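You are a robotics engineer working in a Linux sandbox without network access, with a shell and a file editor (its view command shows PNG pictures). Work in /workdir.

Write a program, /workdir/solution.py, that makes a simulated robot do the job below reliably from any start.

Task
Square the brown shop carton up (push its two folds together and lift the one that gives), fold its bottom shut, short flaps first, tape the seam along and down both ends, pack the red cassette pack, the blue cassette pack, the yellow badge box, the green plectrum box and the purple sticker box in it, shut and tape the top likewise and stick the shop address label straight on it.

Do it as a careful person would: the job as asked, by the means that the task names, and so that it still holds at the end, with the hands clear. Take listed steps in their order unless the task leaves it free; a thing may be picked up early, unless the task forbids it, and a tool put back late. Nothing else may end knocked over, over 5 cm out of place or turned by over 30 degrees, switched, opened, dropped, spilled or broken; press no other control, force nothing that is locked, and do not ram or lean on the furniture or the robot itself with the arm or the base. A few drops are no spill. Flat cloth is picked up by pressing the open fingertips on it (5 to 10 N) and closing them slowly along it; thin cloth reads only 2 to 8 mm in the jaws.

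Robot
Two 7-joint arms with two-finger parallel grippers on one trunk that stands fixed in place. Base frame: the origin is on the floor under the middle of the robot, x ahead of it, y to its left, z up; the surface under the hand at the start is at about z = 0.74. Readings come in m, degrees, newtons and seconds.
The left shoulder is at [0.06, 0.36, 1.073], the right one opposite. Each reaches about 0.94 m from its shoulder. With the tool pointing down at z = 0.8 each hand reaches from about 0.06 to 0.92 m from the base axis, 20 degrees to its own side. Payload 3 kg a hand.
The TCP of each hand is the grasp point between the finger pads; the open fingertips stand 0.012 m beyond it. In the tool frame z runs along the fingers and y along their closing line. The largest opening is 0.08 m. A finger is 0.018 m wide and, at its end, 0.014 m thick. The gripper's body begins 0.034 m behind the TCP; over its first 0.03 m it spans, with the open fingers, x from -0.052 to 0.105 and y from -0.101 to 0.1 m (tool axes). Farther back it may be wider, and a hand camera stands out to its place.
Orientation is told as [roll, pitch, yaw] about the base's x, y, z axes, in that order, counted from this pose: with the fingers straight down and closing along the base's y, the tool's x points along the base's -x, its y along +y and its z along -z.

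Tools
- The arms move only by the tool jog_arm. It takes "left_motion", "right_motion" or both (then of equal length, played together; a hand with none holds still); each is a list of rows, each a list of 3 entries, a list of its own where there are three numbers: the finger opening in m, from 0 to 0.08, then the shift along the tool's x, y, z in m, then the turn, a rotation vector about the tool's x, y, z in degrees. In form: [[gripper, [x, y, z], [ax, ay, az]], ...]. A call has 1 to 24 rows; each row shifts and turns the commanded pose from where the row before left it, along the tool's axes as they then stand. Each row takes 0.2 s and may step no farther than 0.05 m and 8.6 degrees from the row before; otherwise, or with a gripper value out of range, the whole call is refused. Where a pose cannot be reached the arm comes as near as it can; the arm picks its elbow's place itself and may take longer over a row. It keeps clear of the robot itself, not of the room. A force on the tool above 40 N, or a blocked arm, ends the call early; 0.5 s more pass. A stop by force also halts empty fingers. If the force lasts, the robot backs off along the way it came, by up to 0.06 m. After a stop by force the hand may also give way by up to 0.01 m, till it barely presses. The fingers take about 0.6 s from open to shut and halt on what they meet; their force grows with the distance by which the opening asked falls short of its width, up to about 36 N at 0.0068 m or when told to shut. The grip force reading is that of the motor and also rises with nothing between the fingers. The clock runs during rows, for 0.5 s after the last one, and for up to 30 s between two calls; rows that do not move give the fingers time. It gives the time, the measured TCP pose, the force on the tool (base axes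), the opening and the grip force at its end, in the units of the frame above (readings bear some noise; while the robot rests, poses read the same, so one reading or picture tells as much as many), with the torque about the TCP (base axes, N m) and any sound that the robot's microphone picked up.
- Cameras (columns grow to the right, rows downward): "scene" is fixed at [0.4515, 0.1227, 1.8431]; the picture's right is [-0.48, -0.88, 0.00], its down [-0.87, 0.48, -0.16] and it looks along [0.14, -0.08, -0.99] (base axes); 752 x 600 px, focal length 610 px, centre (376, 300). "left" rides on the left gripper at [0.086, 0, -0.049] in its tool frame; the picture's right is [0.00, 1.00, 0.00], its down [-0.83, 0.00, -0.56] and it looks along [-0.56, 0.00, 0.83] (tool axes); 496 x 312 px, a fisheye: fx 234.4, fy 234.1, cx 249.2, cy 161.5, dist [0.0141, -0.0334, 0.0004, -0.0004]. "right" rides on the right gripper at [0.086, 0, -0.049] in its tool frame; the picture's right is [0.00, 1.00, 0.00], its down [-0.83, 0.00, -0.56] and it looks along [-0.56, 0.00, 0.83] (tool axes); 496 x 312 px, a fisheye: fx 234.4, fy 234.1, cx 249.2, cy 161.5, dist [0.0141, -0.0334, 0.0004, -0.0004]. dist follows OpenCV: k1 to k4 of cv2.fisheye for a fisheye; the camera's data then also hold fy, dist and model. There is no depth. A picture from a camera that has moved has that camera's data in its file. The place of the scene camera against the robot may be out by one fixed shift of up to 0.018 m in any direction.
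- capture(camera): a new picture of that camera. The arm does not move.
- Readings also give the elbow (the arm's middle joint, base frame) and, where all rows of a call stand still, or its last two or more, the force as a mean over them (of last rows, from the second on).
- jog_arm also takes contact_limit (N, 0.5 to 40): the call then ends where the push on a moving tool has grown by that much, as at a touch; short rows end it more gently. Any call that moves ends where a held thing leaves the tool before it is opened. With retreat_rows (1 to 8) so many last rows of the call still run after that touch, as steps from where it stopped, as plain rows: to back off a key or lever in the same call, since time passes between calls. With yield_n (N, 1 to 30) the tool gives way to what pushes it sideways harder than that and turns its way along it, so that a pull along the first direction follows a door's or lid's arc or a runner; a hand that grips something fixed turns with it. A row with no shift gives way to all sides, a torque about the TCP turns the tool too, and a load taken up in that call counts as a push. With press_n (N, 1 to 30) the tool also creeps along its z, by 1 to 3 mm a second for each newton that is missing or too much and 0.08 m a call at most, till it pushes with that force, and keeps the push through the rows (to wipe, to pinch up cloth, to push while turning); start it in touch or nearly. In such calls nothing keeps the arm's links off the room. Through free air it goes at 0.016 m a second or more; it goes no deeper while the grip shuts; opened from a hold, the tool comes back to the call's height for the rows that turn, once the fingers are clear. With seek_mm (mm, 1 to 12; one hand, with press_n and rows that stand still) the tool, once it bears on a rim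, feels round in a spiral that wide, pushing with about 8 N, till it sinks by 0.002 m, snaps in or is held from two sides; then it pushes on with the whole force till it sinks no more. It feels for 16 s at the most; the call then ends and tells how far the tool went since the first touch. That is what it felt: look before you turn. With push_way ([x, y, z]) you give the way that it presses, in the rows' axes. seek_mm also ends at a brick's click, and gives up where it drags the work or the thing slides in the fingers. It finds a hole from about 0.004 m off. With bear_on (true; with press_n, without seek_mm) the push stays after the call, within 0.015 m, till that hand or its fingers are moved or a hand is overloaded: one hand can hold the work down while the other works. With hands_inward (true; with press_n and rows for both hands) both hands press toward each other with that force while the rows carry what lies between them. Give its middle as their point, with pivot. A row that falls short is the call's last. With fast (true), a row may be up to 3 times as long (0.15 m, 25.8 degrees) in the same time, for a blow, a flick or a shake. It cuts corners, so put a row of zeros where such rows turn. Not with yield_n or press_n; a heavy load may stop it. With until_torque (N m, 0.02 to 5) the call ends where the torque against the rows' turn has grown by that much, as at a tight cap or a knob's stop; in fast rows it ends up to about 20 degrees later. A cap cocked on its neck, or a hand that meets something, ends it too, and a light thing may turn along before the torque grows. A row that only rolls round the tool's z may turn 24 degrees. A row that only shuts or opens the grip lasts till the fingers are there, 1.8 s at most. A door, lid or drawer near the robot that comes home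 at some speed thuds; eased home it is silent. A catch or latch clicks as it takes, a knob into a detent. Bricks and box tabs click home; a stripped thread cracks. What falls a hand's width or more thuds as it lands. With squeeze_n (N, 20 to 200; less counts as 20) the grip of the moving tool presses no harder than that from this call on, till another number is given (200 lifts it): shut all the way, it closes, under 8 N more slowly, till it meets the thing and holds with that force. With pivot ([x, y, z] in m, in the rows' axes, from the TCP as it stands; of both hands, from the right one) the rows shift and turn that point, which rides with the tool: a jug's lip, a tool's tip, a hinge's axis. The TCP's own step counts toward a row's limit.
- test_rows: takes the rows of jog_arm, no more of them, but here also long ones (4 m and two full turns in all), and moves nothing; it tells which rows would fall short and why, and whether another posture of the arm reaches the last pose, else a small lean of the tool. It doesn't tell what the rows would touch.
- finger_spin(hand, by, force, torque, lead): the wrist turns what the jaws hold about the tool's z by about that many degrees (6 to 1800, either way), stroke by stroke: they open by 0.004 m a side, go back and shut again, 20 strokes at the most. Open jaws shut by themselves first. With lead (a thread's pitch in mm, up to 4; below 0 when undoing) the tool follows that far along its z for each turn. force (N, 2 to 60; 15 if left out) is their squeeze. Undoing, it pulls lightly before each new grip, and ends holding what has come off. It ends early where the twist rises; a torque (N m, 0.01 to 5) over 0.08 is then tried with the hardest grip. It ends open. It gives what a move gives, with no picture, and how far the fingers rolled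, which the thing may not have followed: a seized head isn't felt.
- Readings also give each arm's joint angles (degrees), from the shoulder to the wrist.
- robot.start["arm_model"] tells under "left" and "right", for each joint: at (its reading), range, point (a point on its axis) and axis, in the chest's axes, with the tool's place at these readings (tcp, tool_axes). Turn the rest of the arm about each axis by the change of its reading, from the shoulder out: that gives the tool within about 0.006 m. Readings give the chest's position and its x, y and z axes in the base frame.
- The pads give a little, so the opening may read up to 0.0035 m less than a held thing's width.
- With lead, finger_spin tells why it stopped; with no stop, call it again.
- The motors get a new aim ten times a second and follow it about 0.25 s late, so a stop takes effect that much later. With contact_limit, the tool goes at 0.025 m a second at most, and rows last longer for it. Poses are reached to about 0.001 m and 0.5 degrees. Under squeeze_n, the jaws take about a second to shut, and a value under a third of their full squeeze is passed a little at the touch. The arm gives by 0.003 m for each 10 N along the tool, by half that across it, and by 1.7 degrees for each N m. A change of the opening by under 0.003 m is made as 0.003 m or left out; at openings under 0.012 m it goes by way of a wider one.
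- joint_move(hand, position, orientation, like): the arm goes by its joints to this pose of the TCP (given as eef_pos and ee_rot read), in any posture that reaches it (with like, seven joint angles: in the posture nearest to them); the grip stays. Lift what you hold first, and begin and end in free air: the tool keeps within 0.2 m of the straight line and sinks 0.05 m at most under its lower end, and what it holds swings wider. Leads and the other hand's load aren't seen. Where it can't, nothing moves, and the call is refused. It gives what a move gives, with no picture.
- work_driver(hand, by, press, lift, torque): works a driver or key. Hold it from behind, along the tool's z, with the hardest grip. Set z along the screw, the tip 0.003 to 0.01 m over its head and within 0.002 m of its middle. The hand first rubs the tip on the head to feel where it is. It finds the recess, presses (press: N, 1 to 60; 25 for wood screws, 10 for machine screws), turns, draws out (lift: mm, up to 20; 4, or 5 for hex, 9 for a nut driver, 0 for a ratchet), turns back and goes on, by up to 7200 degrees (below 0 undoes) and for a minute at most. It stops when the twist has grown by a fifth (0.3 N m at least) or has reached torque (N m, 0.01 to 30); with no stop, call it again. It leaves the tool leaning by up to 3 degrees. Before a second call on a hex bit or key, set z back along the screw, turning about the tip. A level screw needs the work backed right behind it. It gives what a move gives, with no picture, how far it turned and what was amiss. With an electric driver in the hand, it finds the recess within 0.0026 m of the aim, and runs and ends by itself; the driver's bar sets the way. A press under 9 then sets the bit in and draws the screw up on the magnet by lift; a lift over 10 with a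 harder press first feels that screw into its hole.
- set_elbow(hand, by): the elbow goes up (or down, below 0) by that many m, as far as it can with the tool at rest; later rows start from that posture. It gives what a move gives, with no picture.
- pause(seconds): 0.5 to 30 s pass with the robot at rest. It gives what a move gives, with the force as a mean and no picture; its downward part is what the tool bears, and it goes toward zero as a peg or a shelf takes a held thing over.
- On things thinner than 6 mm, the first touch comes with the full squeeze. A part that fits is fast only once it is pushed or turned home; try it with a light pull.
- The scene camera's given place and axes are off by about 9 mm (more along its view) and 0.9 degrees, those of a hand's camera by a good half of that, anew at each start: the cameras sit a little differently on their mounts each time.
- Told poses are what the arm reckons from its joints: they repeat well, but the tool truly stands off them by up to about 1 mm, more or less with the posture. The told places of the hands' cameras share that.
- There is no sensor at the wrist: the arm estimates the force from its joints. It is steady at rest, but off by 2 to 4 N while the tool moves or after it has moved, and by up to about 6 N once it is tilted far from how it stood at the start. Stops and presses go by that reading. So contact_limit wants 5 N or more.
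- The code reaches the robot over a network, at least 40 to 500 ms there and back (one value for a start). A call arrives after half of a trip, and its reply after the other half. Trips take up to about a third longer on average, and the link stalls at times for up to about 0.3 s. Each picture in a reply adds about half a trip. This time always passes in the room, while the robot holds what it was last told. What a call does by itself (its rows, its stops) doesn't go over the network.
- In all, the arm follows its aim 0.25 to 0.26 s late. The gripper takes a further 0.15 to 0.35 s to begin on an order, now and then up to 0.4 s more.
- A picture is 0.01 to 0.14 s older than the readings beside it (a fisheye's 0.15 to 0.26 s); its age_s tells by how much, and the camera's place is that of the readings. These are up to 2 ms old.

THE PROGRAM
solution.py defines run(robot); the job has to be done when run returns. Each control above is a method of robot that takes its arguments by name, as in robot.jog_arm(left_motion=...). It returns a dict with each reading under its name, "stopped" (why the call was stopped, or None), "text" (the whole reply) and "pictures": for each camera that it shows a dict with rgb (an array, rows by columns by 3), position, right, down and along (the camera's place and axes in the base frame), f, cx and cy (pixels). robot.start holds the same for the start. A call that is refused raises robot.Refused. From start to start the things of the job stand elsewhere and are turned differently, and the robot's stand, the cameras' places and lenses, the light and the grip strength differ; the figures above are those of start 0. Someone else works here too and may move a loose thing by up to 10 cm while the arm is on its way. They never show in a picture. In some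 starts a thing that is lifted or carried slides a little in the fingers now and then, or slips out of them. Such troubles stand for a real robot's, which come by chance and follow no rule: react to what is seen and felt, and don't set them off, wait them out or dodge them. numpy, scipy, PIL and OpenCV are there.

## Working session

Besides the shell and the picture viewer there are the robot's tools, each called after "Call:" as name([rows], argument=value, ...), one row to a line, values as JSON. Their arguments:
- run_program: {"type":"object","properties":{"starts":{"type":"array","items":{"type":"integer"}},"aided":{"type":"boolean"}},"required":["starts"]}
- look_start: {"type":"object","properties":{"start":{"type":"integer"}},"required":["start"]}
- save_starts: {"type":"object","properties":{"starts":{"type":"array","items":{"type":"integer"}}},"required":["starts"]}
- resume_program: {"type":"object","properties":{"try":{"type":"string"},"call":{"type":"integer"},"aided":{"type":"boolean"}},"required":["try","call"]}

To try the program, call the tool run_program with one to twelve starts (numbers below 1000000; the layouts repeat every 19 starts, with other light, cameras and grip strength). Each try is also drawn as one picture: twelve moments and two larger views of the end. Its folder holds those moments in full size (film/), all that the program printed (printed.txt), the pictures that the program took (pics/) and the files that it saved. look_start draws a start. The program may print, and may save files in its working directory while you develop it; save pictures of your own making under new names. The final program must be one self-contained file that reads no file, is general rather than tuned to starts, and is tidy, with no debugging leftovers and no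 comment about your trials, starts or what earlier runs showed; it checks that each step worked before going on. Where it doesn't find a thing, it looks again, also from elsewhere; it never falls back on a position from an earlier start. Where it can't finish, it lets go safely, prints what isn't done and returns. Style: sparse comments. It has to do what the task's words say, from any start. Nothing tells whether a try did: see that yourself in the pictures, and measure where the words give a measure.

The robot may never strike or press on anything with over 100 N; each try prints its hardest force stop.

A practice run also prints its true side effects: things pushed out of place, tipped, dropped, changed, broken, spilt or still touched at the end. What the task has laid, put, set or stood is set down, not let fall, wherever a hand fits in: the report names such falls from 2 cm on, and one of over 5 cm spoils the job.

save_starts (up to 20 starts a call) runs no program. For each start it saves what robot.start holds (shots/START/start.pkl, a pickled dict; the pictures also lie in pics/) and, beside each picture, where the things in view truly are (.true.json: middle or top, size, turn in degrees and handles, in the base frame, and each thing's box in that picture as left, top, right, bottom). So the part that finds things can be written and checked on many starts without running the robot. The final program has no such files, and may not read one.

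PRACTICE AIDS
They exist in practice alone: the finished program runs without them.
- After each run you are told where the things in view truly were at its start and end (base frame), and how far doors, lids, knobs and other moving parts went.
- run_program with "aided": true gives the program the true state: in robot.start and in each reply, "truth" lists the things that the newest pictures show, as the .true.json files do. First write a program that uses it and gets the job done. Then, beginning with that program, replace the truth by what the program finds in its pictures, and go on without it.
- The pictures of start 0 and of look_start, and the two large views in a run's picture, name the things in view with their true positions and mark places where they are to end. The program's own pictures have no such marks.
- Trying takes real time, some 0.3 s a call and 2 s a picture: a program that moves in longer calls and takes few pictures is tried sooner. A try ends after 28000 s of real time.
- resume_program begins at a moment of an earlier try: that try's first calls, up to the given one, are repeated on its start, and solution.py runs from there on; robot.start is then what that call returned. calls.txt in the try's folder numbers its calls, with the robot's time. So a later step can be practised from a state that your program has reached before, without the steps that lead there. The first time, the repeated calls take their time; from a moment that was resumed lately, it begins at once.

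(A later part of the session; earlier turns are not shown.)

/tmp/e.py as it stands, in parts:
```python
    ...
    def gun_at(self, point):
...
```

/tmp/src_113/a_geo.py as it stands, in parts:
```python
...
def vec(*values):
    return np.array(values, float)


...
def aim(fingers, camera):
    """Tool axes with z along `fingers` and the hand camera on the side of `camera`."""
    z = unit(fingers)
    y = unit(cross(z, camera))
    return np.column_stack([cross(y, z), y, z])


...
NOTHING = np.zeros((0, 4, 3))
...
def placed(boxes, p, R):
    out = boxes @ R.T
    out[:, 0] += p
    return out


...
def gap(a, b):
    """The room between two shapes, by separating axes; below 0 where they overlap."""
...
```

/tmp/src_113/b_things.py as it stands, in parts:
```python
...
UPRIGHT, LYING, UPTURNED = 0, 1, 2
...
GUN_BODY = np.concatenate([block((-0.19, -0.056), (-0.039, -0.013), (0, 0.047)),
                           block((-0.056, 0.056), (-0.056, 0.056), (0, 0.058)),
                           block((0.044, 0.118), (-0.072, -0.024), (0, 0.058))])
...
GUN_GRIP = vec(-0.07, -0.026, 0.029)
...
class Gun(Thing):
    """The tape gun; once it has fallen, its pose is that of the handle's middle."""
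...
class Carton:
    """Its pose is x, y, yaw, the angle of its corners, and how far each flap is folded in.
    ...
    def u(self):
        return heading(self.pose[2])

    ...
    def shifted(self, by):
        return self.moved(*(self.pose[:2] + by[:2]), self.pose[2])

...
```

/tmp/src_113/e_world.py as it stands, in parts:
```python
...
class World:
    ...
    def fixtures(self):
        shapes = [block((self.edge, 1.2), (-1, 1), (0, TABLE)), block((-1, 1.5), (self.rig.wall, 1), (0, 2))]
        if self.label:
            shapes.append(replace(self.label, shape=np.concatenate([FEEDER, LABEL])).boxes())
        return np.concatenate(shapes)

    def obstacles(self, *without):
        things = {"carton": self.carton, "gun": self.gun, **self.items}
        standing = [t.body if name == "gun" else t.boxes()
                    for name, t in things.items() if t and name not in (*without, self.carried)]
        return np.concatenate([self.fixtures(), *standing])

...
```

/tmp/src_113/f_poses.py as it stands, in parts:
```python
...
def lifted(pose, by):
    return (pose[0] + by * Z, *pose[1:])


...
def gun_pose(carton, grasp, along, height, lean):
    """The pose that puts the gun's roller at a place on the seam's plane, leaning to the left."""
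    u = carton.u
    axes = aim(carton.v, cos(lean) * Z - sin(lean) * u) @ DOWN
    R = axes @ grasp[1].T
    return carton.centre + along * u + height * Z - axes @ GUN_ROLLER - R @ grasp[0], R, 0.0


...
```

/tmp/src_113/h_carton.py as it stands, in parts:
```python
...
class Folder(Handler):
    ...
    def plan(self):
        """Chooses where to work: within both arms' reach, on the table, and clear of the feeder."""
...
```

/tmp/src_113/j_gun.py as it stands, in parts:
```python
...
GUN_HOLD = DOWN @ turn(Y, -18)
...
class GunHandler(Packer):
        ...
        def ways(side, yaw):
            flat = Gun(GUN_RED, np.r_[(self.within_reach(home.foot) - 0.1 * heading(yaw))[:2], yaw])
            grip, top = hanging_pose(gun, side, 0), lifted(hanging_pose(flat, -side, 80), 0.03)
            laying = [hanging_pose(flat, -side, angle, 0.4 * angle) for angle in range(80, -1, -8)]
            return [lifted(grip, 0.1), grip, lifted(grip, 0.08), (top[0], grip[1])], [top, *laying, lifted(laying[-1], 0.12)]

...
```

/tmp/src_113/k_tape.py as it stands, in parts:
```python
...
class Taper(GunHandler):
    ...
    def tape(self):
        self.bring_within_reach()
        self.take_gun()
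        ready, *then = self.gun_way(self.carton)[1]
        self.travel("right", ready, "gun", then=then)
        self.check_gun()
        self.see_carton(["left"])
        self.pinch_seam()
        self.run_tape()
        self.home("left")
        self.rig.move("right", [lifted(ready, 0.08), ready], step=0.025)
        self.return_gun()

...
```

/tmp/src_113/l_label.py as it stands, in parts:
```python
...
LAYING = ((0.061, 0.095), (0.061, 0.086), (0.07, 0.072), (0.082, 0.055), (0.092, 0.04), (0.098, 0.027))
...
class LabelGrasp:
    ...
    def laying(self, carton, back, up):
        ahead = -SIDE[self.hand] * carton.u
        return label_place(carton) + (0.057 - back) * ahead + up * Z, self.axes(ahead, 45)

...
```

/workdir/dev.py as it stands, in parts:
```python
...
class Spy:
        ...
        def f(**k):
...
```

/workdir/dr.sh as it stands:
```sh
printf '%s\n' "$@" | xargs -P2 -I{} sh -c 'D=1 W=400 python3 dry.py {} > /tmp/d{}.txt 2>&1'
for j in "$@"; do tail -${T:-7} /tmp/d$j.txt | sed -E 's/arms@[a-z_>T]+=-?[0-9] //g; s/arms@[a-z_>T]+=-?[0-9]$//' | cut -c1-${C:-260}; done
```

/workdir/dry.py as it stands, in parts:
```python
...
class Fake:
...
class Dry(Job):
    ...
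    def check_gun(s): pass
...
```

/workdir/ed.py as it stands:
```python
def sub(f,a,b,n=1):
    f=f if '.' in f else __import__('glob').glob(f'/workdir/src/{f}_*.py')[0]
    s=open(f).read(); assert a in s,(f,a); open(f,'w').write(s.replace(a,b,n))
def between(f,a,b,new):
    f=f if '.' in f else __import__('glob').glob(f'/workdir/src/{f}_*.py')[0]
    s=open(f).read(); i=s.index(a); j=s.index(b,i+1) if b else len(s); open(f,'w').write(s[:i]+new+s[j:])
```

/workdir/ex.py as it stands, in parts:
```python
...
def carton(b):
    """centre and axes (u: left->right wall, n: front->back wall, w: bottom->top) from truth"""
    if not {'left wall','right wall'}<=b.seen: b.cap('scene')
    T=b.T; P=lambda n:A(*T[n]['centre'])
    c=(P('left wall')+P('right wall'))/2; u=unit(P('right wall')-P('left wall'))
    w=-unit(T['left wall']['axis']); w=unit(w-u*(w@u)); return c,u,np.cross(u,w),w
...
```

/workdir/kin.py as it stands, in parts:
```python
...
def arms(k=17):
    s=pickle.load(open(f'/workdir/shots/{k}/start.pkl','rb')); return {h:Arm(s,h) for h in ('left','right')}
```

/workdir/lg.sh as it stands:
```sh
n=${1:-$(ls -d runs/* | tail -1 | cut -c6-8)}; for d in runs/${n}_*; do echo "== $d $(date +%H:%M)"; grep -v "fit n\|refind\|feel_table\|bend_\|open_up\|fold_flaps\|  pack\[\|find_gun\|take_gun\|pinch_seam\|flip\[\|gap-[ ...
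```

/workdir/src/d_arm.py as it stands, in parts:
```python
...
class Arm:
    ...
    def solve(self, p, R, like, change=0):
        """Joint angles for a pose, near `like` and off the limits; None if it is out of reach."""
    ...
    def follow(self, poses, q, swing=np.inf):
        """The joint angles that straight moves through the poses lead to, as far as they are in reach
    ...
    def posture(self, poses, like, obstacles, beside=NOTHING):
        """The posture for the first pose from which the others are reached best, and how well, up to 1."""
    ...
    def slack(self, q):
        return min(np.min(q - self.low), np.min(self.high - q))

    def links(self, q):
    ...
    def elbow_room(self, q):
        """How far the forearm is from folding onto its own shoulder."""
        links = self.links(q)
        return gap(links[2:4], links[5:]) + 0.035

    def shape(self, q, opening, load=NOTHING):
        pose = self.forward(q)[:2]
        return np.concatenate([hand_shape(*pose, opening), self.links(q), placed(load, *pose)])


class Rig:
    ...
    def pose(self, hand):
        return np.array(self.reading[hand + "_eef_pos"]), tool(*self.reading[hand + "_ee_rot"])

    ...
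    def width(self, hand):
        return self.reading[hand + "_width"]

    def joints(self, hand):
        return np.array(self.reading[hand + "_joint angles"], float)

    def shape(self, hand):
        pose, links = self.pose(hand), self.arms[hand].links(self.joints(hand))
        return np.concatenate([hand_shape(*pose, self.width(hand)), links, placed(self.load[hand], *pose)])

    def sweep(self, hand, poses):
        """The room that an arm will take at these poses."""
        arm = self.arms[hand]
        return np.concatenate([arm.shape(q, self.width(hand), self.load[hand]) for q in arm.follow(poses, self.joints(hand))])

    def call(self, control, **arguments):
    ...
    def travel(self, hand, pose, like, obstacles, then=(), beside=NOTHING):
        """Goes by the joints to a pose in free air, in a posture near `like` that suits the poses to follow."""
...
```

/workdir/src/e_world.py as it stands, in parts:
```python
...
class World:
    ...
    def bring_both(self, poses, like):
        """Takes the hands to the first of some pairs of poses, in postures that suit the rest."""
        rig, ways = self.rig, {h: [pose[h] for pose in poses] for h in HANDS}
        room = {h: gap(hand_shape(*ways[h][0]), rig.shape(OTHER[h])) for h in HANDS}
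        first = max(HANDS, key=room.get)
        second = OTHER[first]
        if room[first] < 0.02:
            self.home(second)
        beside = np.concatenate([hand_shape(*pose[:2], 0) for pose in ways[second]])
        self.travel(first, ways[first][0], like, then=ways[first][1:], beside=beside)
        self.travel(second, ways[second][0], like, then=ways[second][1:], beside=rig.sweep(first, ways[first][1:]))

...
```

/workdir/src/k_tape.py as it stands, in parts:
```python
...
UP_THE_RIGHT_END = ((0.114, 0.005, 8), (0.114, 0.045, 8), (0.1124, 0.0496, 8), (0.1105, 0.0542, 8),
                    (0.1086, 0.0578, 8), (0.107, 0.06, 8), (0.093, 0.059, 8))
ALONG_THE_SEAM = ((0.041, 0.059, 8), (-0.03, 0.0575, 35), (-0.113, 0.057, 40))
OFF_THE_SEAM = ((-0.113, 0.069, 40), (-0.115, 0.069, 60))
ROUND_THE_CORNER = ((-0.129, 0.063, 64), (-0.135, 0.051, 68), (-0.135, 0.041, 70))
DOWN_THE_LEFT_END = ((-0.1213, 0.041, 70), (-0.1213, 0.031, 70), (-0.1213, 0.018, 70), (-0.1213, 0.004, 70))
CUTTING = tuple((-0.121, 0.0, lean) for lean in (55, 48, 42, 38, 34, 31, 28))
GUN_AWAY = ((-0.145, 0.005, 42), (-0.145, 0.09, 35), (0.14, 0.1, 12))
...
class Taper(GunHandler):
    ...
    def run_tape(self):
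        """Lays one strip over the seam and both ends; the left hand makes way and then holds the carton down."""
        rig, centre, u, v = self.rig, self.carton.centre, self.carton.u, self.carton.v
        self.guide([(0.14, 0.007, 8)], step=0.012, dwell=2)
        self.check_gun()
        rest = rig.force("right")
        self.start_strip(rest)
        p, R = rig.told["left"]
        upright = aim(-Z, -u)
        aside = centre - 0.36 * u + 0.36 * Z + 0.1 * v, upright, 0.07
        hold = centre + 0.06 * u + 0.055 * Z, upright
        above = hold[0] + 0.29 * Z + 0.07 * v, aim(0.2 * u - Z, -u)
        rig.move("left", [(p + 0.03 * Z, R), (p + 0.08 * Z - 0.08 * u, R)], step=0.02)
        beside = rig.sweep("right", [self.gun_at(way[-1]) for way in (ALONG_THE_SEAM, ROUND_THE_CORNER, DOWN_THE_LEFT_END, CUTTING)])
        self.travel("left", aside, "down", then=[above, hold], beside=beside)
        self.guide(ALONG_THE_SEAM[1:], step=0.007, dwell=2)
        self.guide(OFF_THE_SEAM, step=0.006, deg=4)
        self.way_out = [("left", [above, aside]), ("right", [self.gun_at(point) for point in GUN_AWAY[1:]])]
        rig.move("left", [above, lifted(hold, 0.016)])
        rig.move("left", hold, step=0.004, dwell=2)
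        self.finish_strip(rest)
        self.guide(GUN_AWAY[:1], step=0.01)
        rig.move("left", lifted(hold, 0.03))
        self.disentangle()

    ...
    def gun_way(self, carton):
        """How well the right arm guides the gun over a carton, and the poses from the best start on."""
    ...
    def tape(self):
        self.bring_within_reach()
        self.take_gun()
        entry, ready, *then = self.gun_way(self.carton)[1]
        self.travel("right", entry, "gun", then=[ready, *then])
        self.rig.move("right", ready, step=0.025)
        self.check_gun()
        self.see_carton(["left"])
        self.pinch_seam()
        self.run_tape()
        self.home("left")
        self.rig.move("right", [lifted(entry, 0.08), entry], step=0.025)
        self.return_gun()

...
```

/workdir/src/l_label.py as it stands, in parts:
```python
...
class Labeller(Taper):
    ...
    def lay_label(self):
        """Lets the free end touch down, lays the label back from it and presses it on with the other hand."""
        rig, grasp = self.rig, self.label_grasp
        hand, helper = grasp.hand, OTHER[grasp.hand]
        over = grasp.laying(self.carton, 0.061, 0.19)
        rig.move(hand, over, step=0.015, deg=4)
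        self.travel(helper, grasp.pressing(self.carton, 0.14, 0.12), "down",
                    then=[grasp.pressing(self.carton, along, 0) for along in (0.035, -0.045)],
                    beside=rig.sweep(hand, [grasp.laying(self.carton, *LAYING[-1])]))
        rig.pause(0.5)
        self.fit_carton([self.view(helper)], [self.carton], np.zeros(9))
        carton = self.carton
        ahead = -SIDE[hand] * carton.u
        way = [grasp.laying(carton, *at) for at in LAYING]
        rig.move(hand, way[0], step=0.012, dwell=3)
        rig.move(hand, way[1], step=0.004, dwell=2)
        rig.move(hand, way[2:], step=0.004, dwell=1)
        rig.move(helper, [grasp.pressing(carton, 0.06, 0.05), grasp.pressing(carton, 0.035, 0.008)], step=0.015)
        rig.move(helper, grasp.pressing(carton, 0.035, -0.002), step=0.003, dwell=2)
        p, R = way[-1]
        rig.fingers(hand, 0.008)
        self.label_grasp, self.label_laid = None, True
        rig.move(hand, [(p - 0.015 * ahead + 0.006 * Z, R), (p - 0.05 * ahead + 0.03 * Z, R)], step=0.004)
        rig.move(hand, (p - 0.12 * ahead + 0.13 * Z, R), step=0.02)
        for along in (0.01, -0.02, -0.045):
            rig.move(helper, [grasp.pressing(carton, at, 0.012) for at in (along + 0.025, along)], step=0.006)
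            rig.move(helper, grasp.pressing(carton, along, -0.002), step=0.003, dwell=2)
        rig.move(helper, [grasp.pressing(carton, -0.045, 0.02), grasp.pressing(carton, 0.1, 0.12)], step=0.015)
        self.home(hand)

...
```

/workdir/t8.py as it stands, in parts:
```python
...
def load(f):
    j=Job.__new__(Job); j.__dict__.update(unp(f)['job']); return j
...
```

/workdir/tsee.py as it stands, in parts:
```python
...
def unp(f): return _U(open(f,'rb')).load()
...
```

```bash
cd /workdir; cat > t11.py <<'EOF'
from dry import *
def state(k,top):
    L=copy.deepcopy(unp('/workdir/layouts2.pkl')[k]); st=pickle.load(open(f'/workdir/shots/{k}/start.pkl','rb')); f=Fake(st); j=Dry(f); f.job=j; j.rig.reading=f.r; j.rig.told=dict(f.cmd)
    j.rig.wall=L.pop('wall'); j.__dict__.update(L); j.gun=Gun(j.gun.shape,j.gun.pose); j.carton.pose[:2]+=0.08*j.carton.u[:2]
    return j
if __name__=='__main__':
  N='upper elbow fore plate link7 shoulder'.split()
  for k in map(int,sys.argv[1:]):
    j=state(k,0); j.plan(); j.items={}; rig=j.rig
    for top in (0,1):
        c=j.carton=Carton(np.r_[j.place,90,[90]*4,[90*top]*4],UPRIGHT if top else UPTURNED,bool(top))
        j.gun_grasp=-GUN_HOLD.T@GUN_GRIP,GUN_HOLD.T; G=placed(GUN_BODY,*j.gun_grasp); e,way=j.gun_way(c); a=rig.arms['right']
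        q,_=a.posture(way,'gun',j.fixtures()); 
        pts=[j.gun_at(p) for p in (ALONG_THE_SEAM[0],ALONG_THE_SEAM[-1],OFF_THE_SEAM[-1],ROUND_THE_CORNER[-1],DOWN_THE_LEFT_END[-1],CUTTING[-1],*GUN_AWAY[:2])]
        path=a.follow(way[1:3]+pts,q); print(k,top,j.place,'wall',round(rig.wall,2),q.round(),path[6].round())
        beside=np.concatenate([a.shape(x,0.02,G) for x in path[3:]])
        L=rig.arms['left']; u,v,centre=c.u,c.v,c.centre; upright=aim(-Z,-u)
        aside = centre - 0.36 * u + 0.36 * Z + 0.1 * v, upright, 0.07
        hold = centre + 0.06 * u + 0.055 * Z, upright
        above = hold[0] + 0.29 * Z + 0.07 * v, aim(0.2 * u - Z, -u)
        for e in (-50,-25,0,25,50):
            q=L.solve(*aside[:2],'down',vec(e,0,-e,0,0,0,0)); P=L.follow([above,hold],q,13)
            print('  ',e,q.round(),*[' | %s sl%.0f ob%.0f '%(x[:3].round(),L.slack(x),1e3*gap(L.links(x),j.obstacles('gun')))+' '.join(f'{N[i][:2]}{1e3*gap(L.links(x)[[i]],beside):.0f}' for i in range(6) if gap(L.links(x)[[i]],beside)<.03) for x in P])
EOF
python3 t11.py 3 17; grep -E "^(23[0-2]|250|253|590|593) " runs/113_start15/all.txt | cut -c1-120
```

```text
3 0 [  0.44  -0.06 -90.  ] wall 0.66 [  -7.  -27.   22.  155. -149.   22.  -24.] [ -66.  -54.  125.   94.  -51.   61. -129.]
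   -50 [-43. -20.  42. 110.  13.  85. -94.]  | [-43. -20.  42.] sl64 ob167 sh-36  | [-8. 25. 67.] sl42 ob164 up17 sh2  | [ 3. 34. 54.] sl63 ob146 up7 fo-53 pl-1 li-52 sh22
   -25 [-24. -16.  27. 111.   7.  84. -89.]  | [-24. -16.  27.] sl63 ob159 sh-24  | [ 2. 19. 52.] sl42 ob168 up23 sh21  | [12. 28. 43.] sl62 ob145 up9 el24 fo-65 pl-10 li-55
   0 [  1. -14.   6. 111.   1.  83. -84.]  | [  1. -14.   6.] sl63 ob170 sh18  | [21. 14. 27.] sl42 ob159 up27  | [28. 23. 25.] sl61 ob145 up13 el14 fo-78 pl-19 li-58
   25 [ 27. -15. -17. 111.  -4.  83. -79.]  | [ 27. -15. -17.] sl63 ob151   | [43. 13.  1.] sl42 ob167 up30 sh16  | [50. 21.  2.] sl61 ob145 up20 el9 fo-82 pl-26 li-61 sh6
   50 [ 54. -19. -39. 110. -12.  84. -73.]  | [ 54. -19. -39.] sl64 ob102 sh-1  | [ 67.  14. -26.] sl42 ob196 sh-25  | [ 73.  23. -23.] sl61 ob145 up23 el-10 fo-86 pl-30 li-59 sh-35
3 1 [  0.44  -0.06 -90.  ] wall 0.66 [ -24.  -19.   44.  158. -153.   34.  -12.] [ -71.  -59.  132.   91.  -52.   62. -123.]
   -50 [-43. -20.  44. 122.  14.  73. -95.]  | [-43. -20.  44.] sl52 ob166 sh-23  | [-10.  25.  65.] sl53 ob163 sh9  | [ 9. 40. 45.] sl59 ob145 fo-46 pl14 li-51
   -25 [-24. -16.  28. 122.   8.  72. -89.]  | [-24. -16.  28.] sl52 ob159 sh-10  | [ 1. 19. 50.] sl54 ob169 sh26  | [17. 36. 36.] sl62 ob145 fo-57 pl8 li-53
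   0 [  1. -14.   6. 122.   1.  72. -84.]  | [  1. -14.   6.] sl52 ob170 sh25  | [21. 14. 27.] sl54 ob159   | [32. 31. 20.] sl61 ob146 el24 fo-75 pl2 li-57
   25 [ 26. -14. -17. 122.  -4.  72. -79.]  | [ 26. -14. -17.] sl52 ob154   | [43. 13.  2.] sl54 ob167   | [51. 29.  1.] sl60 ob146 el-3 fo-82 pl-8 li-61
   50 [ 52. -18. -40. 122. -12.  73. -73.]  | [ 52. -18. -40.] sl52 ob104   | [ 68.  14. -26.] sl53 ob197 sh13  | [ 72.  31. -21.] sl61 ob146 el-41 fo-88 pl-22 li-59 sh6
17 0 [  0.485  -0.06  -90.   ] wall 0.64 [  19.  -18.   -6.  149. -146.   28.  -36.] [  51.   44.   26.   89. -101.   95. -122.]
   -50 [-47.  -9.  49. 102.   7.  84. -89.]  | [-47.  -9.  49.] sl61 ob152 sh6  | [ 0. 31. 60.] sl31 ob153   | [ 5. 37. 50.] sl62 ob146 up28 el9 fo-62 pl-9 li-54
   -25 [-25.  -7.  29. 102.   3.  84. -86.]  | [-25.  -7.  29.] sl61 ob142 sh18  | [ 8. 26. 46.] sl31 ob147   | [14. 32. 39.] sl64 ob144 el1 fo-73 pl-27 li-56
   0 [  0.  -6.   6. 102.   1.  84. -84.]  | [ 0. -6.  6.] sl61 ob153   | [24. 22. 24.] sl32 ob142   | [30. 27. 21.] sl65 ob142 el-4 fo-80 pl-29 li-59
   25 [ 26.  -6. -18. 102.  -2.  84. -82.]  | [ 26.  -6. -18.] sl61 ob142   | [43. 20. -2.] sl31 ob149 el27  | [50. 26. -2.] sl65 ob145 el-4 fo-84 pl-37 li-61
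   50 [ 53.  -8. -43. 102.  -6.  84. -79.]  | [ 53.  -8. -43.] sl61 ob134 sh28  | [ 63.  22. -28.] sl31 ob172 el24 sh14  | [ 72.  28. -26.] sl65 ob145 el-0 fo-113 pl-31 li-58 sh8
17 1 [  0.485  -0.06  -90.   ] wall 0.64 [  -8.   -8.   24.  152. -154.   38.  -21.] [  44.   56.   37.   86. -112.  102. -119.]
   -50 [-47.  -9.  50. 114.   8.  73. -89.]  | [-47.  -9.  50.] sl60 ob153 sh14  | [-3. 31. 59.] sl44 ob150   | [10. 43. 43.] sl56 ob145 fo-56 pl5 li-53
   -25 [-25.  -7.  30. 114.   4.  72. -86.]  | [-25.  -7.  30.] sl60 ob142   | [ 6. 25. 45.] sl44 ob148   | [18. 39. 33.] sl60 ob142 fo-67 pl-9 li-55
   0 [ -0.  -6.   6. 114.   1.  72. -84.]  | [-0. -6.  6.] sl60 ob153   | [22. 21. 24.] sl44 ob142   | [32. 35. 17.] sl64 ob143 fo-80 pl-9 li-59
   25 [ 25.  -6. -18. 114.  -2.  72. -82.]  | [ 25.  -6. -18.] sl60 ob142   | [43. 19. -1.] sl44 ob149   | [50. 33. -2.] sl66 ob146 fo-86 pl-22 li-60
   50 [ 51.  -8. -42. 114.  -6.  72. -79.]  | [ 51.  -8. -42.] sl60 ob136   | [ 64.  21. -27.] sl44 ob173   | [ 70.  36. -23.] sl63 ob145 fo-128 pl-36 li-57 sh25
230 t437 joint R 418,-502,1051 r-41,12,88 F-1,-0,-8 w22.0 g21 q16,-56,-54,169,-82,27,-62 gun 413,-475,1025 404,-554,1077
231 t439 joint R 431,-406,1092 r-40,49,119 F0,-1,-5 w22.0 g21 q2,-48,-24,168,-115,8,-51 gun 422,-404,1055 433,-435,1144 
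232 t441 joint R 444,-274,1066 r24,70,-152 F-0,-1,-6 w22.0 g20 q18,-41,-8,167,-150,22,-38 gun 446,-296,1035 443,-267,112
250 t485 jog_a R 410,132,1054 r80,28,-106 F-1,0,-6 w22.0 g22 q29,20,48,120,-97,91,-107 gun 414,94,1052 406,183,1084 :239
253 t495 jog_a R 407,170,1000 r84,19,-104 F-1,-1,-5 w22.0 g21 q37,35,44,112,-103,101,-115 gun 410,133,1005 403,226,1020 
590 t1163 jog_a R 448,130,976 r80,28,-114 F-3,-1,-4 w22.0 g22 q-56,-51,116,115,-51,50,-113 gun 446,92,974 450,182,1006 :
593 t1173 jog_a R 450,168,923 r84,19,-112 F-2,-0,-5 w22.0 g21 q-64,-60,124,103,-47,56,-122 gun 448,131,928 453,224,944 :
```

```bash
cd /workdir; cat > /tmp/e.py <<'EOF'
import sys; sys.path.insert(0,'/workdir')
from ed import *
sub('d','''        return np.concatenate([arm.shape(q, self.width(hand), self.load[hand]) for q in arm.follow(poses, self.joints(hand))])
''','''        path = arm.follow(poses, self.joints(hand))
        return np.concatenate([NOTHING, *(arm.shape(q, self.width(hand), self.load[hand]) for q in path[1:])])
''')
sub('e','beside=rig.sweep(first, ways[first][1:])','beside=rig.sweep(first, ways[first])')
sub('l','beside=rig.sweep(hand, [grasp.laying(self.carton, *LAYING[-1])])','beside=rig.sweep(hand, [over, grasp.laying(self.carton, *LAYING[-1])])')
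sub('k','for way in (ALONG_THE_SEAM, ROUND_THE_CORNER, DOWN_THE_LEFT_END, CUTTING)])','for way in (OFF_THE_SEAM, ROUND_THE_CORNER, DOWN_THE_LEFT_END, CUTTING)])')
sub('t11.py',"for x in path[3:]])","for x in path[5:]])")
EOF
python3 /tmp/e.py; grep -n "sweep(" src/*.py | cut -c1-150; python3 t11.py 3 17 7 | grep -v "^   25\|^   50"
```

```text
src/d_arm.py:153:    def sweep(self, hand, poses):
src/e_world.py:56:        self.travel(second, ways[second][0], like, then=ways[second][1:], beside=rig.sweep(first, ways[first]))
src/h_carton.py:193:        def sweep(a, b, up):
src/h_carton.py:198:            sweep(begin, 134, -0.002)
src/h_carton.py:199:            sweep(134, end, -0.001)
src/k_tape.py:134:        beside = rig.sweep("right", [self.gun_at(way[-1]) for way in (OFF_THE_SEAM, ROUND_THE_CORNER, DOWN_THE_LEFT_END, CUTTING)])
src/l_label.py:133:                    beside=rig.sweep(hand, [over, grasp.laying(self.carton, *LAYING[-1])]))
3 0 [  0.44  -0.06 -90.  ] wall 0.66 [  -7.  -27.   22.  155. -149.   22.  -24.] [ -66.  -54.  125.   94.  -51.   61. -129.]
   -50 [-43. -20.  42. 110.  13.  85. -94.]  | [-43. -20.  42.] sl64 ob167 sh-36  | [-8. 25. 67.] sl42 ob164 up17 sh2  | [ 3. 34. 54.] sl63 ob146 up7 fo-33 pl-1 sh22
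   -25 [-24. -16.  27. 111.   7.  84. -89.]  | [-24. -16.  27.] sl63 ob159 sh-24  | [ 2. 19. 52.] sl42 ob168 up23 sh21  | [12. 28. 43.] sl62 ob145 up9 el24 fo-26 pl-10
   0 [  1. -14.   6. 111.   1.  83. -84.]  | [  1. -14.   6.] sl63 ob170 sh18  | [21. 14. 27.] sl42 ob159 up27  | [28. 23. 25.] sl61 ob145 up13 el14 fo-23 pl-19
3 1 [  0.44  -0.06 -90.  ] wall 0.66 [ -24.  -19.   44.  158. -153.   34.  -12.] [ -71.  -59.  132.   91.  -52.   62. -123.]
   -50 [-43. -20.  44. 122.  14.  73. -95.]  | [-43. -20.  44.] sl52 ob166 sh-23  | [-10.  25.  65.] sl53 ob163 sh9  | [ 9. 40. 45.] sl59 ob145 fo-14 pl14
   -25 [-24. -16.  28. 122.   8.  72. -89.]  | [-24. -16.  28.] sl52 ob159 sh-10  | [ 1. 19. 50.] sl54 ob169 sh26  | [17. 36. 36.] sl62 ob145 fo-7 pl8
   0 [  1. -14.   6. 122.   1.  72. -84.]  | [  1. -14.   6.] sl52 ob170 sh25  | [21. 14. 27.] sl54 ob159   | [32. 31. 20.] sl61 ob146 el24 fo2 pl2
17 0 [  0.485  -0.06  -90.   ] wall 0.64 [  19.  -18.   -6.  149. -146.   28.  -36.] [  51.   44.   26.   89. -101.   95. -122.]
   -50 [-47.  -9.  49. 102.   7.  84. -89.]  | [-47.  -9.  49.] sl61 ob152 sh6  | [ 0. 31. 60.] sl31 ob153   | [ 5. 37. 50.] sl62 ob146 up28 el9 fo-40 pl-9
   -25 [-25.  -7.  29. 102.   3.  84. -86.]  | [-25.  -7.  29.] sl61 ob142 sh18  | [ 8. 26. 46.] sl31 ob147   | [14. 32. 39.] sl64 ob144 el1 fo-34 pl-27
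   0 [  0.  -6.   6. 102.   1.  84. -84.]  | [ 0. -6.  6.] sl61 ob153   | [24. 22. 24.] sl32 ob142   | [30. 27. 21.] sl65 ob142 el-4 fo-56 pl-29
17 1 [  0.485  -0.06  -90.   ] wall 0.64 [  -8.   -8.   24.  152. -154.   38.  -21.] [  44.   56.   37.   86. -112.  102. -119.]
   -50 [-47.  -9.  50. 114.   8.  73. -89.]  | [-47.  -9.  50.] sl60 ob153 sh14  | [-3. 31. 59.] sl44 ob150   | [10. 43. 43.] sl56 ob145 fo-22 pl5
   -25 [-25.  -7.  30. 114.   4.  72. -86.]  | [-25.  -7.  30.] sl60 ob142   | [ 6. 25. 45.] sl44 ob148   | [18. 39. 33.] sl60 ob142 fo-17 pl-9
   0 [ -0.  -6.   6. 114.   1.  72. -84.]  | [-0. -6.  6.] sl60 ob153   | [22. 21. 24.] sl44 ob142   | [32. 35. 17.] sl64 ob143 fo-48 pl-9
7 0 [  0.44  -0.14 -90.  ] wall 0.54 [  23.  -30.  -23.  158. -159.   25.  -37.] [  41.   32.   35.  111.  -99.   98. -114.]
   -50 [-42. -18.  49. 107.  14.  85. -85.]  | [-42. -18.  49.] sl66 ob45 sh-5  | [14. 38. 60.] sl21 ob41   | [15. 44. 51.] sl53 ob40 el24 fo-54 pl-11
   -25 [-21. -13.  33. 108.   7.  84. -80.]  | [-21. -13.  33.] sl66 ob39 sh2  | [19. 34. 48.] sl21 ob39   | [22. 39. 41.] sl54 ob39 el7 fo-44 pl-9
   0 [  4. -11.  11. 108.   2.  83. -76.]  | [  4. -11.  11.] sl66 ob47   | [31. 29. 28.] sl22 ob40 el25  | [35. 34. 24.] sl55 ob42 el-8 fo-37 pl-23Traceback (most recent call last):
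  File "/workdir/t11.py", line 15, in <module>
    path=a.follow(way[1:3]+pts,q); print(k,top,j.place,'wall',round(rig.wall,2),q.round(),path[6].round())
  File "/workdir/src/d_arm.py", line 65, in follow
    p0, R0 = self.forward(q)[:2]
             ~~~~~~~~~~~~^^^
  File "/workdir/src/d_arm.py", line 31, in forward
    for i, step in enumerate(spun(self.axes * (q - self.zero)[:, None])):
                                               ~~^~~~~~~~~~~
TypeError: unsupported operand type(s) for -: 'NoneType' and 'float'
```

```bash
cd /workdir; cat > t12.py <<'EOF'
from t11 import *
def f(k):
    j=state(k,0); j.plan(); rig=j.rig; a=rig.arms['right']; grasp=-GUN_HOLD.T@GUN_GRIP,GUN_HOLD.T; o=f'{k} {j.place[:2]} '
    for top in (0,1):
        c=Carton(np.r_[j.place,90,[90]*4,[90*top]*4],UPRIGHT if top else UPTURNED,bool(top))
        points = [*UP_THE_RIGHT_END[::5], *ALONG_THE_SEAM, ROUND_THE_CORNER[-1], DOWN_THE_LEFT_END[-1], CUTTING[3], *GUN_AWAY]
        for out,along in ((0.07,.19),(.07,.15),(.04,.17),(0,.19),(0,.15)):
            way=[gun_pose(c.shifted(out*c.v),grasp,along,0.02,8)]+[gun_pose(c,grasp,*p) for p in [(min(along,.15),.02,8),*points]]
            q,e=a.posture(way,'gun',j.fixtures()); o+=f' {e:.2f}'+(f'/{q[3]:.0f},{q[5]:.0f},{a.elbow_room(q)*1e3:.0f}' if q is not None else '')
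        o+=' |'
    return o
from multiprocessing import Pool
for r in Pool(2).imap(f,[7,15,3,17,0,13]): print(r)
EOF
python3 t12.py
```

```text
7 [ 0.44 -0.14]  0.30/158,25,113 0.52/157,23,160 0.47/162,22,129 0.38/169,19,69 0.51/168,18,102 | -inf 0.16/161,37,163 0.05/167,38,92 -inf 0.25/171,31,84 |
15 [ 0.44 -0.12]  0.46/158,24,138 0.58/156,23,159 0.55/162,22,133 0.40/168,17,117 0.58/167,18,104 | 0.05/162,39,107 0.35/159,34,131 0.23/166,36,139 0.10/173,34,105 0.34/170,30,83 |
3 [ 0.44 -0.06]  0.86/155,22,166 0.88/153,23,153 0.91/158,19,141 0.65/166,18,103 0.82/164,18,94 | 0.68/158,34,128 0.70/156,34,118 0.73/161,31,99 0.51/168,27,74 0.78/165,25,68 |
17 [ 0.485 -0.06 ]  1.00/149,28,158 1.00/148,30,161 1.00/154,29,138 1.00/161,27,105 1.00/160,30,109 | 0.92/152,39,161 1.00/150,41,164 0.99/156,41,140 0.95/162,32,107 1.00/162,42,111 |
0 [ 0.485 -0.04 ]  1.00/149,29,160 1.00/147,31,162 1.00/153,30,139 1.00/161,28,108 1.00/159,31,111 | 1.00/151,40,162 1.00/149,42,166 1.00/155,42,142 1.00/162,37,132 1.00/161,43,114 |
13 [ 0.53 -0.06]  1.00/141,27,190 1.00/140,29,191 1.00/146,29,170 1.00/154,28,139 1.00/152,30,143 | 0.88/145,41,145 1.00/142,39,194 1.00/149,39,173 1.00/156,40,141 1.00/155,42,145 |
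```

```bash
cd /workdir; cat > /tmp/e.py <<'EOF'
import sys; sys.path.insert(0,'/workdir')
from ed import *
between('k','        points = [*UP_THE_RIGHT_END[::5]','        eases =','''        points = [*UP_THE_RIGHT_END[::5], *ALONG_THE_SEAM, ROUND_THE_CORNER[-1], DOWN_THE_LEFT_END[-1], CUTTING[3], *GUN_AWAY]
        poses = [gun_pose(carton, grasp, *point) for point in points]
        ways = [[gun_pose(carton.shifted(0.07 * carton.v), grasp, along, 0.02, 8), *poses] for along in (0.19, 0.15)]
''')
between('k','        entry, ready, *then','        self.check_gun()','''        ready, *then = self.gun_way(self.carton)[1]
        self.travel("right", ready, "gun", then=then)
''')
sub('k','[lifted(entry, 0.08), entry]','[lifted(ready, 0.08), ready]')
EOF
python3 /tmp/e.py; sed -n '150,195p' src/k_tape.py; time C=500 T=1 ./dr.sh 7 3; grep -o "arms@[a-z_>T]*=-[0-9][0-9]" /tmp/d{7,3}.txt; python3 build.py dev x_job.py
```

```text
    def gun_way(self, carton):
        """How well the right arm guides the gun over a carton, and the poses from the best start on."""
        grasp = -GUN_HOLD.T @ GUN_GRIP, GUN_HOLD.T
        points = [*UP_THE_RIGHT_END[::5], *ALONG_THE_SEAM, ROUND_THE_CORNER[-1], DOWN_THE_LEFT_END[-1], CUTTING[3], *GUN_AWAY]
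        poses = [gun_pose(carton, grasp, *point) for point in points]
        ways = [[gun_pose(carton.shifted(0.07 * carton.v), grasp, along, 0.02, 8), *poses] for along in (0.19, 0.15)]
        eases = [min(0.5, self.rig.arms["right"].posture(way, "gun", self.fixtures())[1]) for way in ways]
        return max(eases), ways[np.argmax(eases)]

    def bring_within_reach(self):
        """Slides the carton to the left or away if the right arm is too cramped for the gun where it stands."""
        if self.gun_way(self.carton)[0] > 0.1:
            return
        others = self.obstacles("carton")[2:]

        def worth(place):
            hands = [hand_shape(*flip_pose(self.carton, h, place, 0, 1, 0.035)) for h in HANDS]
            moved = self.carton.moved(*place)
            return min(self.gun_way(moved)[0], 50 * gap(np.concatenate([*hands, moved.boxes()]), others))

        goal = max((np.r_[self.place[:2] + by, -90] for by in ((0, 0), (0, 0.03), (0.02, 0.02), (0, 0.06))), key=worth)
        self.see_carton(posture="inward")
        self.flip(0, goal)

    def tape(self):
        self.bring_within_reach()
        self.take_gun()
        ready, *then = self.gun_way(self.carton)[1]
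        self.travel("right", ready, "gun", then=then)
        self.check_gun()
        self.see_carton(["left"])
        self.pinch_seam()
        self.run_tape()
        self.home("left")
        self.rig.move("right", [lifted(ready, 0.08), ready], step=0.025)
        self.return_gun()

    def taped(self, views):
        """Whether the views from both ends show tape along the seam and down the end walls."""
        carton = self.carton
        spots = [(WALL, LID - 0.01), (WALL, LID - 0.03), *((along, LID) for along in np.arange(0, 0.11, 0.02))]
        return all(tape_contrast(view, carton.centre + SIDE[hand] * along * carton.u + height * Z, carton.v) > 0.07
                   for hand, view in zip(HANDS, views) for along, height in spots)

    def seal(self):
7 [  0.44  -0.14 -90.  ] s0.07 n612 31s elbow@travel>swing=12 guncarton@run_tape>disentangle=-3 slackr4@run_tape>guide=2 slackr4@start_strip>guide=3
3 [  0.44  -0.06 -90.  ] s0.07 n539 24s guncarton@run_tape>disentangle=-3 
2821 lines
real	0m31.158s
user	0m53.355s
sys	0m0.204s
```

Call:
run_program(starts=[7,13], aided=true)

```text
start 7: the program ran to its end; ended at 1488 s after 732 calls; force stops 0; side effects: none; picture: runs/114_start7/film.png
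truly, at the start (base frame, m): brown shop carton middle [0.41, -0.12, 0.742], turned -90.0 degrees; red cassette pack middle [0.383, 0.249, 0.775], turned -92.0 degrees; brown shop carton inside top [0.368, -0.12, 0.823], turned -90.0 degrees; blue cassette pack middle [0.287, 0.222, 0.775], turned -2.0 degrees; yellow badge box middle [0.627, -0.069, 0.757], turned 113.0 degrees; green plectrum box middle [0.493, 0.085, 0.753], turned -88.0 degrees; purple sticker box middle [0.594, -0.16, 0.755], turned 114.0 degrees; shop address label middle [0.605, 0.07, 0.815], turned -90.0 degrees; brown shop carton back top flap middle [0.499, -0.28, 0.751], turned to 0.0 degrees (shut 90.0, open 0.0); brown shop carton right top flap middle [0.495, -0.31, 0.745], turned to -0.0 degrees (shut 90.0, open 0.0); brown shop carton back wall middle [0.41, -0.28, 0.751], turned to 178.0 degrees (shut 90.0, open 0.0); brown shop carton right wall middle [0.41, -0.31, 0.745], turned to 2.0 degrees (shut 90.0, open 0.0); brown shop carton front top flap middle [0.499, -0.12, 0.742], turned to 0.0 degrees (shut 90.0, open 0.0); label feeder middle [0.631, 0.07, 0.777], turned -90.0 degrees; brown shop carton left top flap middle [0.495, -0.09, 0.748], turned to 0.0 degrees (shut 90.0, open 0.0); brown shop carton back bottom flap middle [0.321, -0.28, 0.751], turned to 0.0 degrees (shut 90.0, open 0.0)
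truly, at the end (base frame, m): brown shop carton middle [0.506, -0.236, 0.79], turned -97.0 degrees; shop address label middle [0.463, -0.226, 0.84], turned -7.0 degrees; brown shop carton right top flap middle [0.415, -0.299, 0.834], turned to 89.9 degrees (shut 90.0, open 0.0); brown shop carton right wall middle [0.411, -0.34, 0.79], turned to 87.9 degrees (shut 90.0, open 0.0); brown shop carton back top flap middle [0.383, -0.227, 0.838], turned to 90.2 degrees (shut 90.0, open 0.0); brown shop carton front top flap middle [0.466, -0.231, 0.838], turned to 90.2 degrees (shut 90.0, open 0.0); red tape gun middle [0.424, -0.555, 0.769], turned 11.0 degrees; brown shop carton back wall middle [0.343, -0.222, 0.79], turned to 92.1 degrees (shut 90.0, open 0.0); brown shop carton left top flap middle [0.434, -0.158, 0.834], turned to 89.9 degrees (shut 90.0, open 0.0)
truly, parts that move: brown shop carton back top flap turns from 90 (shut) to 0 (open) degrees: 0 at the start, -109.6 to 90.3 on the way, 90.2 at the end; brown shop carton right top flap turns from 90 (shut) to 0 (open) degrees: -0 at the start, -126.1 to 92.6 on the way, 89.9 at the end; brown shop carton back wall turns from 90 (shut) to 0 (open) degrees: 178 at the start, 45 to 178 on the way, 92.1 at the end; brown shop carton right wall turns from 90 (shut) to 0 (open) degrees: 2 at the start, 2 to 135 on the way, 87.9 at the end; brown shop carton front top flap turns from 90 (shut) to 0 (open) degrees: 0 at the start, -110.8 to 90.3 on the way, 90.2 at the end; brown shop carton left top flap turns from 90 (shut) to 0 (open) degrees: 0 at the start, -124.2 to 91.5 on the way, 89.9 at the end; brown shop carton back bottom flap turns from 90 (shut) to 0 (open) degrees: 0 at the start, -0.3 to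 90.3 on the way, 90 at the end; brown shop carton right bottom flap turns from 90 (shut) to 0 (open) degrees: -0 at the start, -0 to 95.1 on the way, 89.7 at the end

start 13: the program ran to its end; ended at 437 s after 204 calls; force stops 3, the hardest at 65 N; side effects: none; picture: runs/114_start13/film.png
truly, at the start (base frame, m): brown shop carton middle [0.598, -0.051, 0.742], turned -81.0 degrees; red cassette pack middle [0.615, 0.167, 0.775], turned 114.0 degrees; brown shop carton inside top [0.556, -0.057, 0.823], turned -81.0 degrees; blue cassette pack middle [0.587, 0.389, 0.775], turned 82.0 degrees; yellow badge box middle [0.82, 0.008, 0.757], turned 50.0 degrees; green plectrum box middle [0.774, 0.293, 0.753], turned 145.0 degrees; purple sticker box middle [0.897, -0.288, 0.755], turned 70.0 degrees; shop address label middle [0.838, 0.134, 0.815], turned -91.0 degrees; brown shop carton back wall middle [0.622, -0.209, 0.751], turned to 178.0 degrees (shut 90.0, open 0.0); brown shop carton right wall middle [0.627, -0.239, 0.745], turned to 2.0 degrees (shut 90.0, open 0.0); brown shop carton back bottom flap middle [0.534, -0.222, 0.751], turned to 0.0 degrees (shut 90.0, open 0.0); brown shop carton right bottom flap middle [0.543, -0.252, 0.745], turned to -0.0 degrees (shut 90.0, open 0.0); brown shop carton back top flap middle [0.71, -0.195, 0.751], turned to 0.0 degrees (shut 90.0, open 0.0); brown shop carton right top flap middle [0.71, -0.226, 0.745], turned to -0.0 degrees (shut 90.0, open 0.0); brown shop carton front bottom flap middle [0.51, -0.064, 0.742], turned to 0.0 degrees (shut 90.0, open 0.0); brown shop carton left wall middle [0.593, -0.021, 0.748], turned to 2.0 degrees (shut 90.0, open 0.0)
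truly, at the end (base frame, m): brown shop carton middle [0.453, -0.053, 0.869], turned -91.0 degrees; red cassette pack middle [0.67, 0.268, 0.775], turned 90.0 degrees; brown shop carton inside top [0.534, -0.055, 0.911], turned -91.0 degrees; blue cassette pack middle [0.587, 0.389, 0.775], turned 82.0 degrees; yellow badge box middle [0.82, 0.008, 0.757], turned 50.0 degrees; green plectrum box middle [0.774, 0.293, 0.753], turned 145.0 degrees; purple sticker box middle [0.897, -0.288, 0.755], turned 70.0 degrees; shop address label middle [0.838, 0.134, 0.815], turned -91.0 degrees; brown shop carton back bottom flap middle [0.616, -0.063, 0.958], turned to -0.2 degrees (shut 90.0, open 0.0); brown shop carton left bottom flap middle [0.537, 0.054, 0.954], turned to 0.0 degrees (shut 90.0, open 0.0); brown shop carton right bottom flap middle [0.532, -0.169, 0.954], turned to -0.0 degrees (shut 90.0, open 0.0); brown shop carton front bottom flap middle [0.452, -0.053, 0.958], turned to -0.3 degrees (shut 90.0, open 0.0); brown shop carton left wall middle [0.537, 0.054, 0.869], turned to 87.8 degrees (shut 90.0, open 0.0); brown shop carton right wall middle [0.532, -0.169, 0.869], turned to 87.8 degrees (shut 90.0, open 0.0); brown shop carton back wall middle [0.616, -0.063, 0.869], turned to 92.2 degrees (shut 90.0, open 0.0); brown shop carton left top flap middle [0.537, 0.054, 0.784], turned to 0.0 degrees (shut 90.0, open 0.0)
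truly, parts that move: brown shop carton back wall turns from 90 (shut) to 0 (open) degrees: 178 at the start, 45 to 178 on the way, 92.2 at the end; brown shop carton right wall turns from 90 (shut) to 0 (open) degrees: 2 at the start, 2 to 135 on the way, 87.8 at the end; brown shop carton back bottom flap turns from 90 (shut) to 0 (open) degrees: 0 at the start, -0.8 to 0 on the way, -0.2 at the end; brown shop carton right bottom flap turns from 90 (shut) to 0 (open) degrees: -0 at the start, -0 to -0 on the way, -0 at the end; brown shop carton back top flap turns from 90 (shut) to 0 (open) degrees: 0 at the start, 0 to 0 on the way, 0 at the end; brown shop carton right top flap turns from 90 (shut) to 0 (open) degrees: -0 at the start, -0 to -0 on the way, -0 at the end; brown shop carton front bottom flap turns from 90 (shut) to 0 (open) degrees: 0 at the start, -0.3 to 0.2 on the way, -0.3 at the end; brown shop carton left wall turns from 90 (shut) to 0 (open) degrees: 2 at the start, 2 to 135 on the way, 87.8 at the end
```

```bash
cd /workdir; ./lg.sh 114 260
```

```text
== runs/114_start13 20:48

[0] n0 t0
[1] n10 t11 | plan n10 [ 0.53 -0.06 -90. ] slide 0.143 edge 0.416 wall 0.62 | pick[red] n23 left 180 0 0 0.29 w0.0510
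[2] n62 t150
[3] n113 t279
[4] n136 t318 | STOP 156 row 12 (left hand): passed its limit at 56 N (the readings are from after the stop) (ha | .156 gap0 y0.50 L 541 -20 983 F2,1,0 q32,11,6,124,17,29,-66 R 536 -92 980 F1,-1,1 q-33,11,58,127,15,46,-72  | STOP 180 row 12 (left hand): passed its limit at 65 N (the readings are from after the stop) (ha | STOP 204 row 6 (right hand): passed its limit at 43 N (the readings are from after the stop) (ha | .204 gap1 y0.49 L 545 -22 1069 F1,2,-0 q-34,14,73,119,-7,40,-50 R 537 -95 1070 F-0,-1,-0 q-28,0,51,119,22,63,-73 
== runs/114_start7 20:48

[0] n0 t0
[1] n10 t13 | plan n10 [ 0.44 -0.14 -90. ] slide 0.07 edge 0.224 wall 0.56 | pick[blue] n22 left 180 0 9 0.29 w0.0511 | pick[yellow] n44 right 0 0 0 0.29 w0.0449 | pick[green] n64 left 90 0 -9 0.29 w0.0546 | pick[purple] n86 right 0 0 0 0.29 w0.0429
[2] n119 t207
[3] n172 t324
[4] n195 t370
[5] n251 t485 | bear_on[5.5, 10] n274 0.0000 F[-0.7 -1.5 8.9] [rip, rip, rip, rip] | bear_on[4.5, 8.5] n286 0.0000 F[0.2 6.9 0.1] [rip, rip, rip, rip, rip, rip, rip] | meet_left_end n286 w21.8 h41 | run_tape n294 [snap] | lay_gun n308 {centre: [0.424, -0.555, 0.769], yaw: 11.0, tilt: 0} | taped n317 True
[6] n318 t630
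[7] n351 t694
[8] n376 t755 | pick[red] n389 left 180 0 0 0.29 w0.0511
[9] n401 t800 | pick[blue] n409 left 180 0 0 0.29 w0.0511
[10] n427 t854 | pick[yellow] n440 right 0 0 0 0.29 w0.0449
[11] n456 t906 | pick[green] n467 left 0 0 0 0.29 w0.0390
[12] n482 t954 | pick[purple] n497 right 0 0 -20 0.29 w0.0429 | pick[purple] n512 right 0 0 0 0.29 w0.0429 | STOP 520 row 13 (right hand): changed by
[13] n526 t1029
[14] n595 t1186 | bear_on[5.5, 10] n621 0.0001 F[ 0. -0.4 7.9] [rip, rip, rip, rip] | bear_on[4.5, 8.5] n633 0.0000 F[-0.3 6.6 -0.5] [rip, rip, rip, rip, rip, rip] | meet_left_end n633 w21.8 h41 | run_tape n639 [snap, rip, snap] | lay_gun n652 {centre: [0.424, -0.555, 0.769], yaw: 11.0, tilt: 0} | taped n660 True
[15] n661 t1333 | plan_label n661 0.08 right -1 [-58. -65. 118. 128. 55. 2. -59.] | plan_label n676 0.0 right -1 [-58. -65. 118. 128. 55. 2. -59.] | take_label n690 {centre: [0.541, 0.07, 0.962], yaw: -90.0, tilt: 49, foot_top_z: [0.921, 1.004]} | check_label n726 {centre: [0.463, -0.226, 0.84], yaw: -7.0, tilt: 0, foot_top_z: [0.84, 0.84]}
[16] n727 t1479 |end n732 t1488
```

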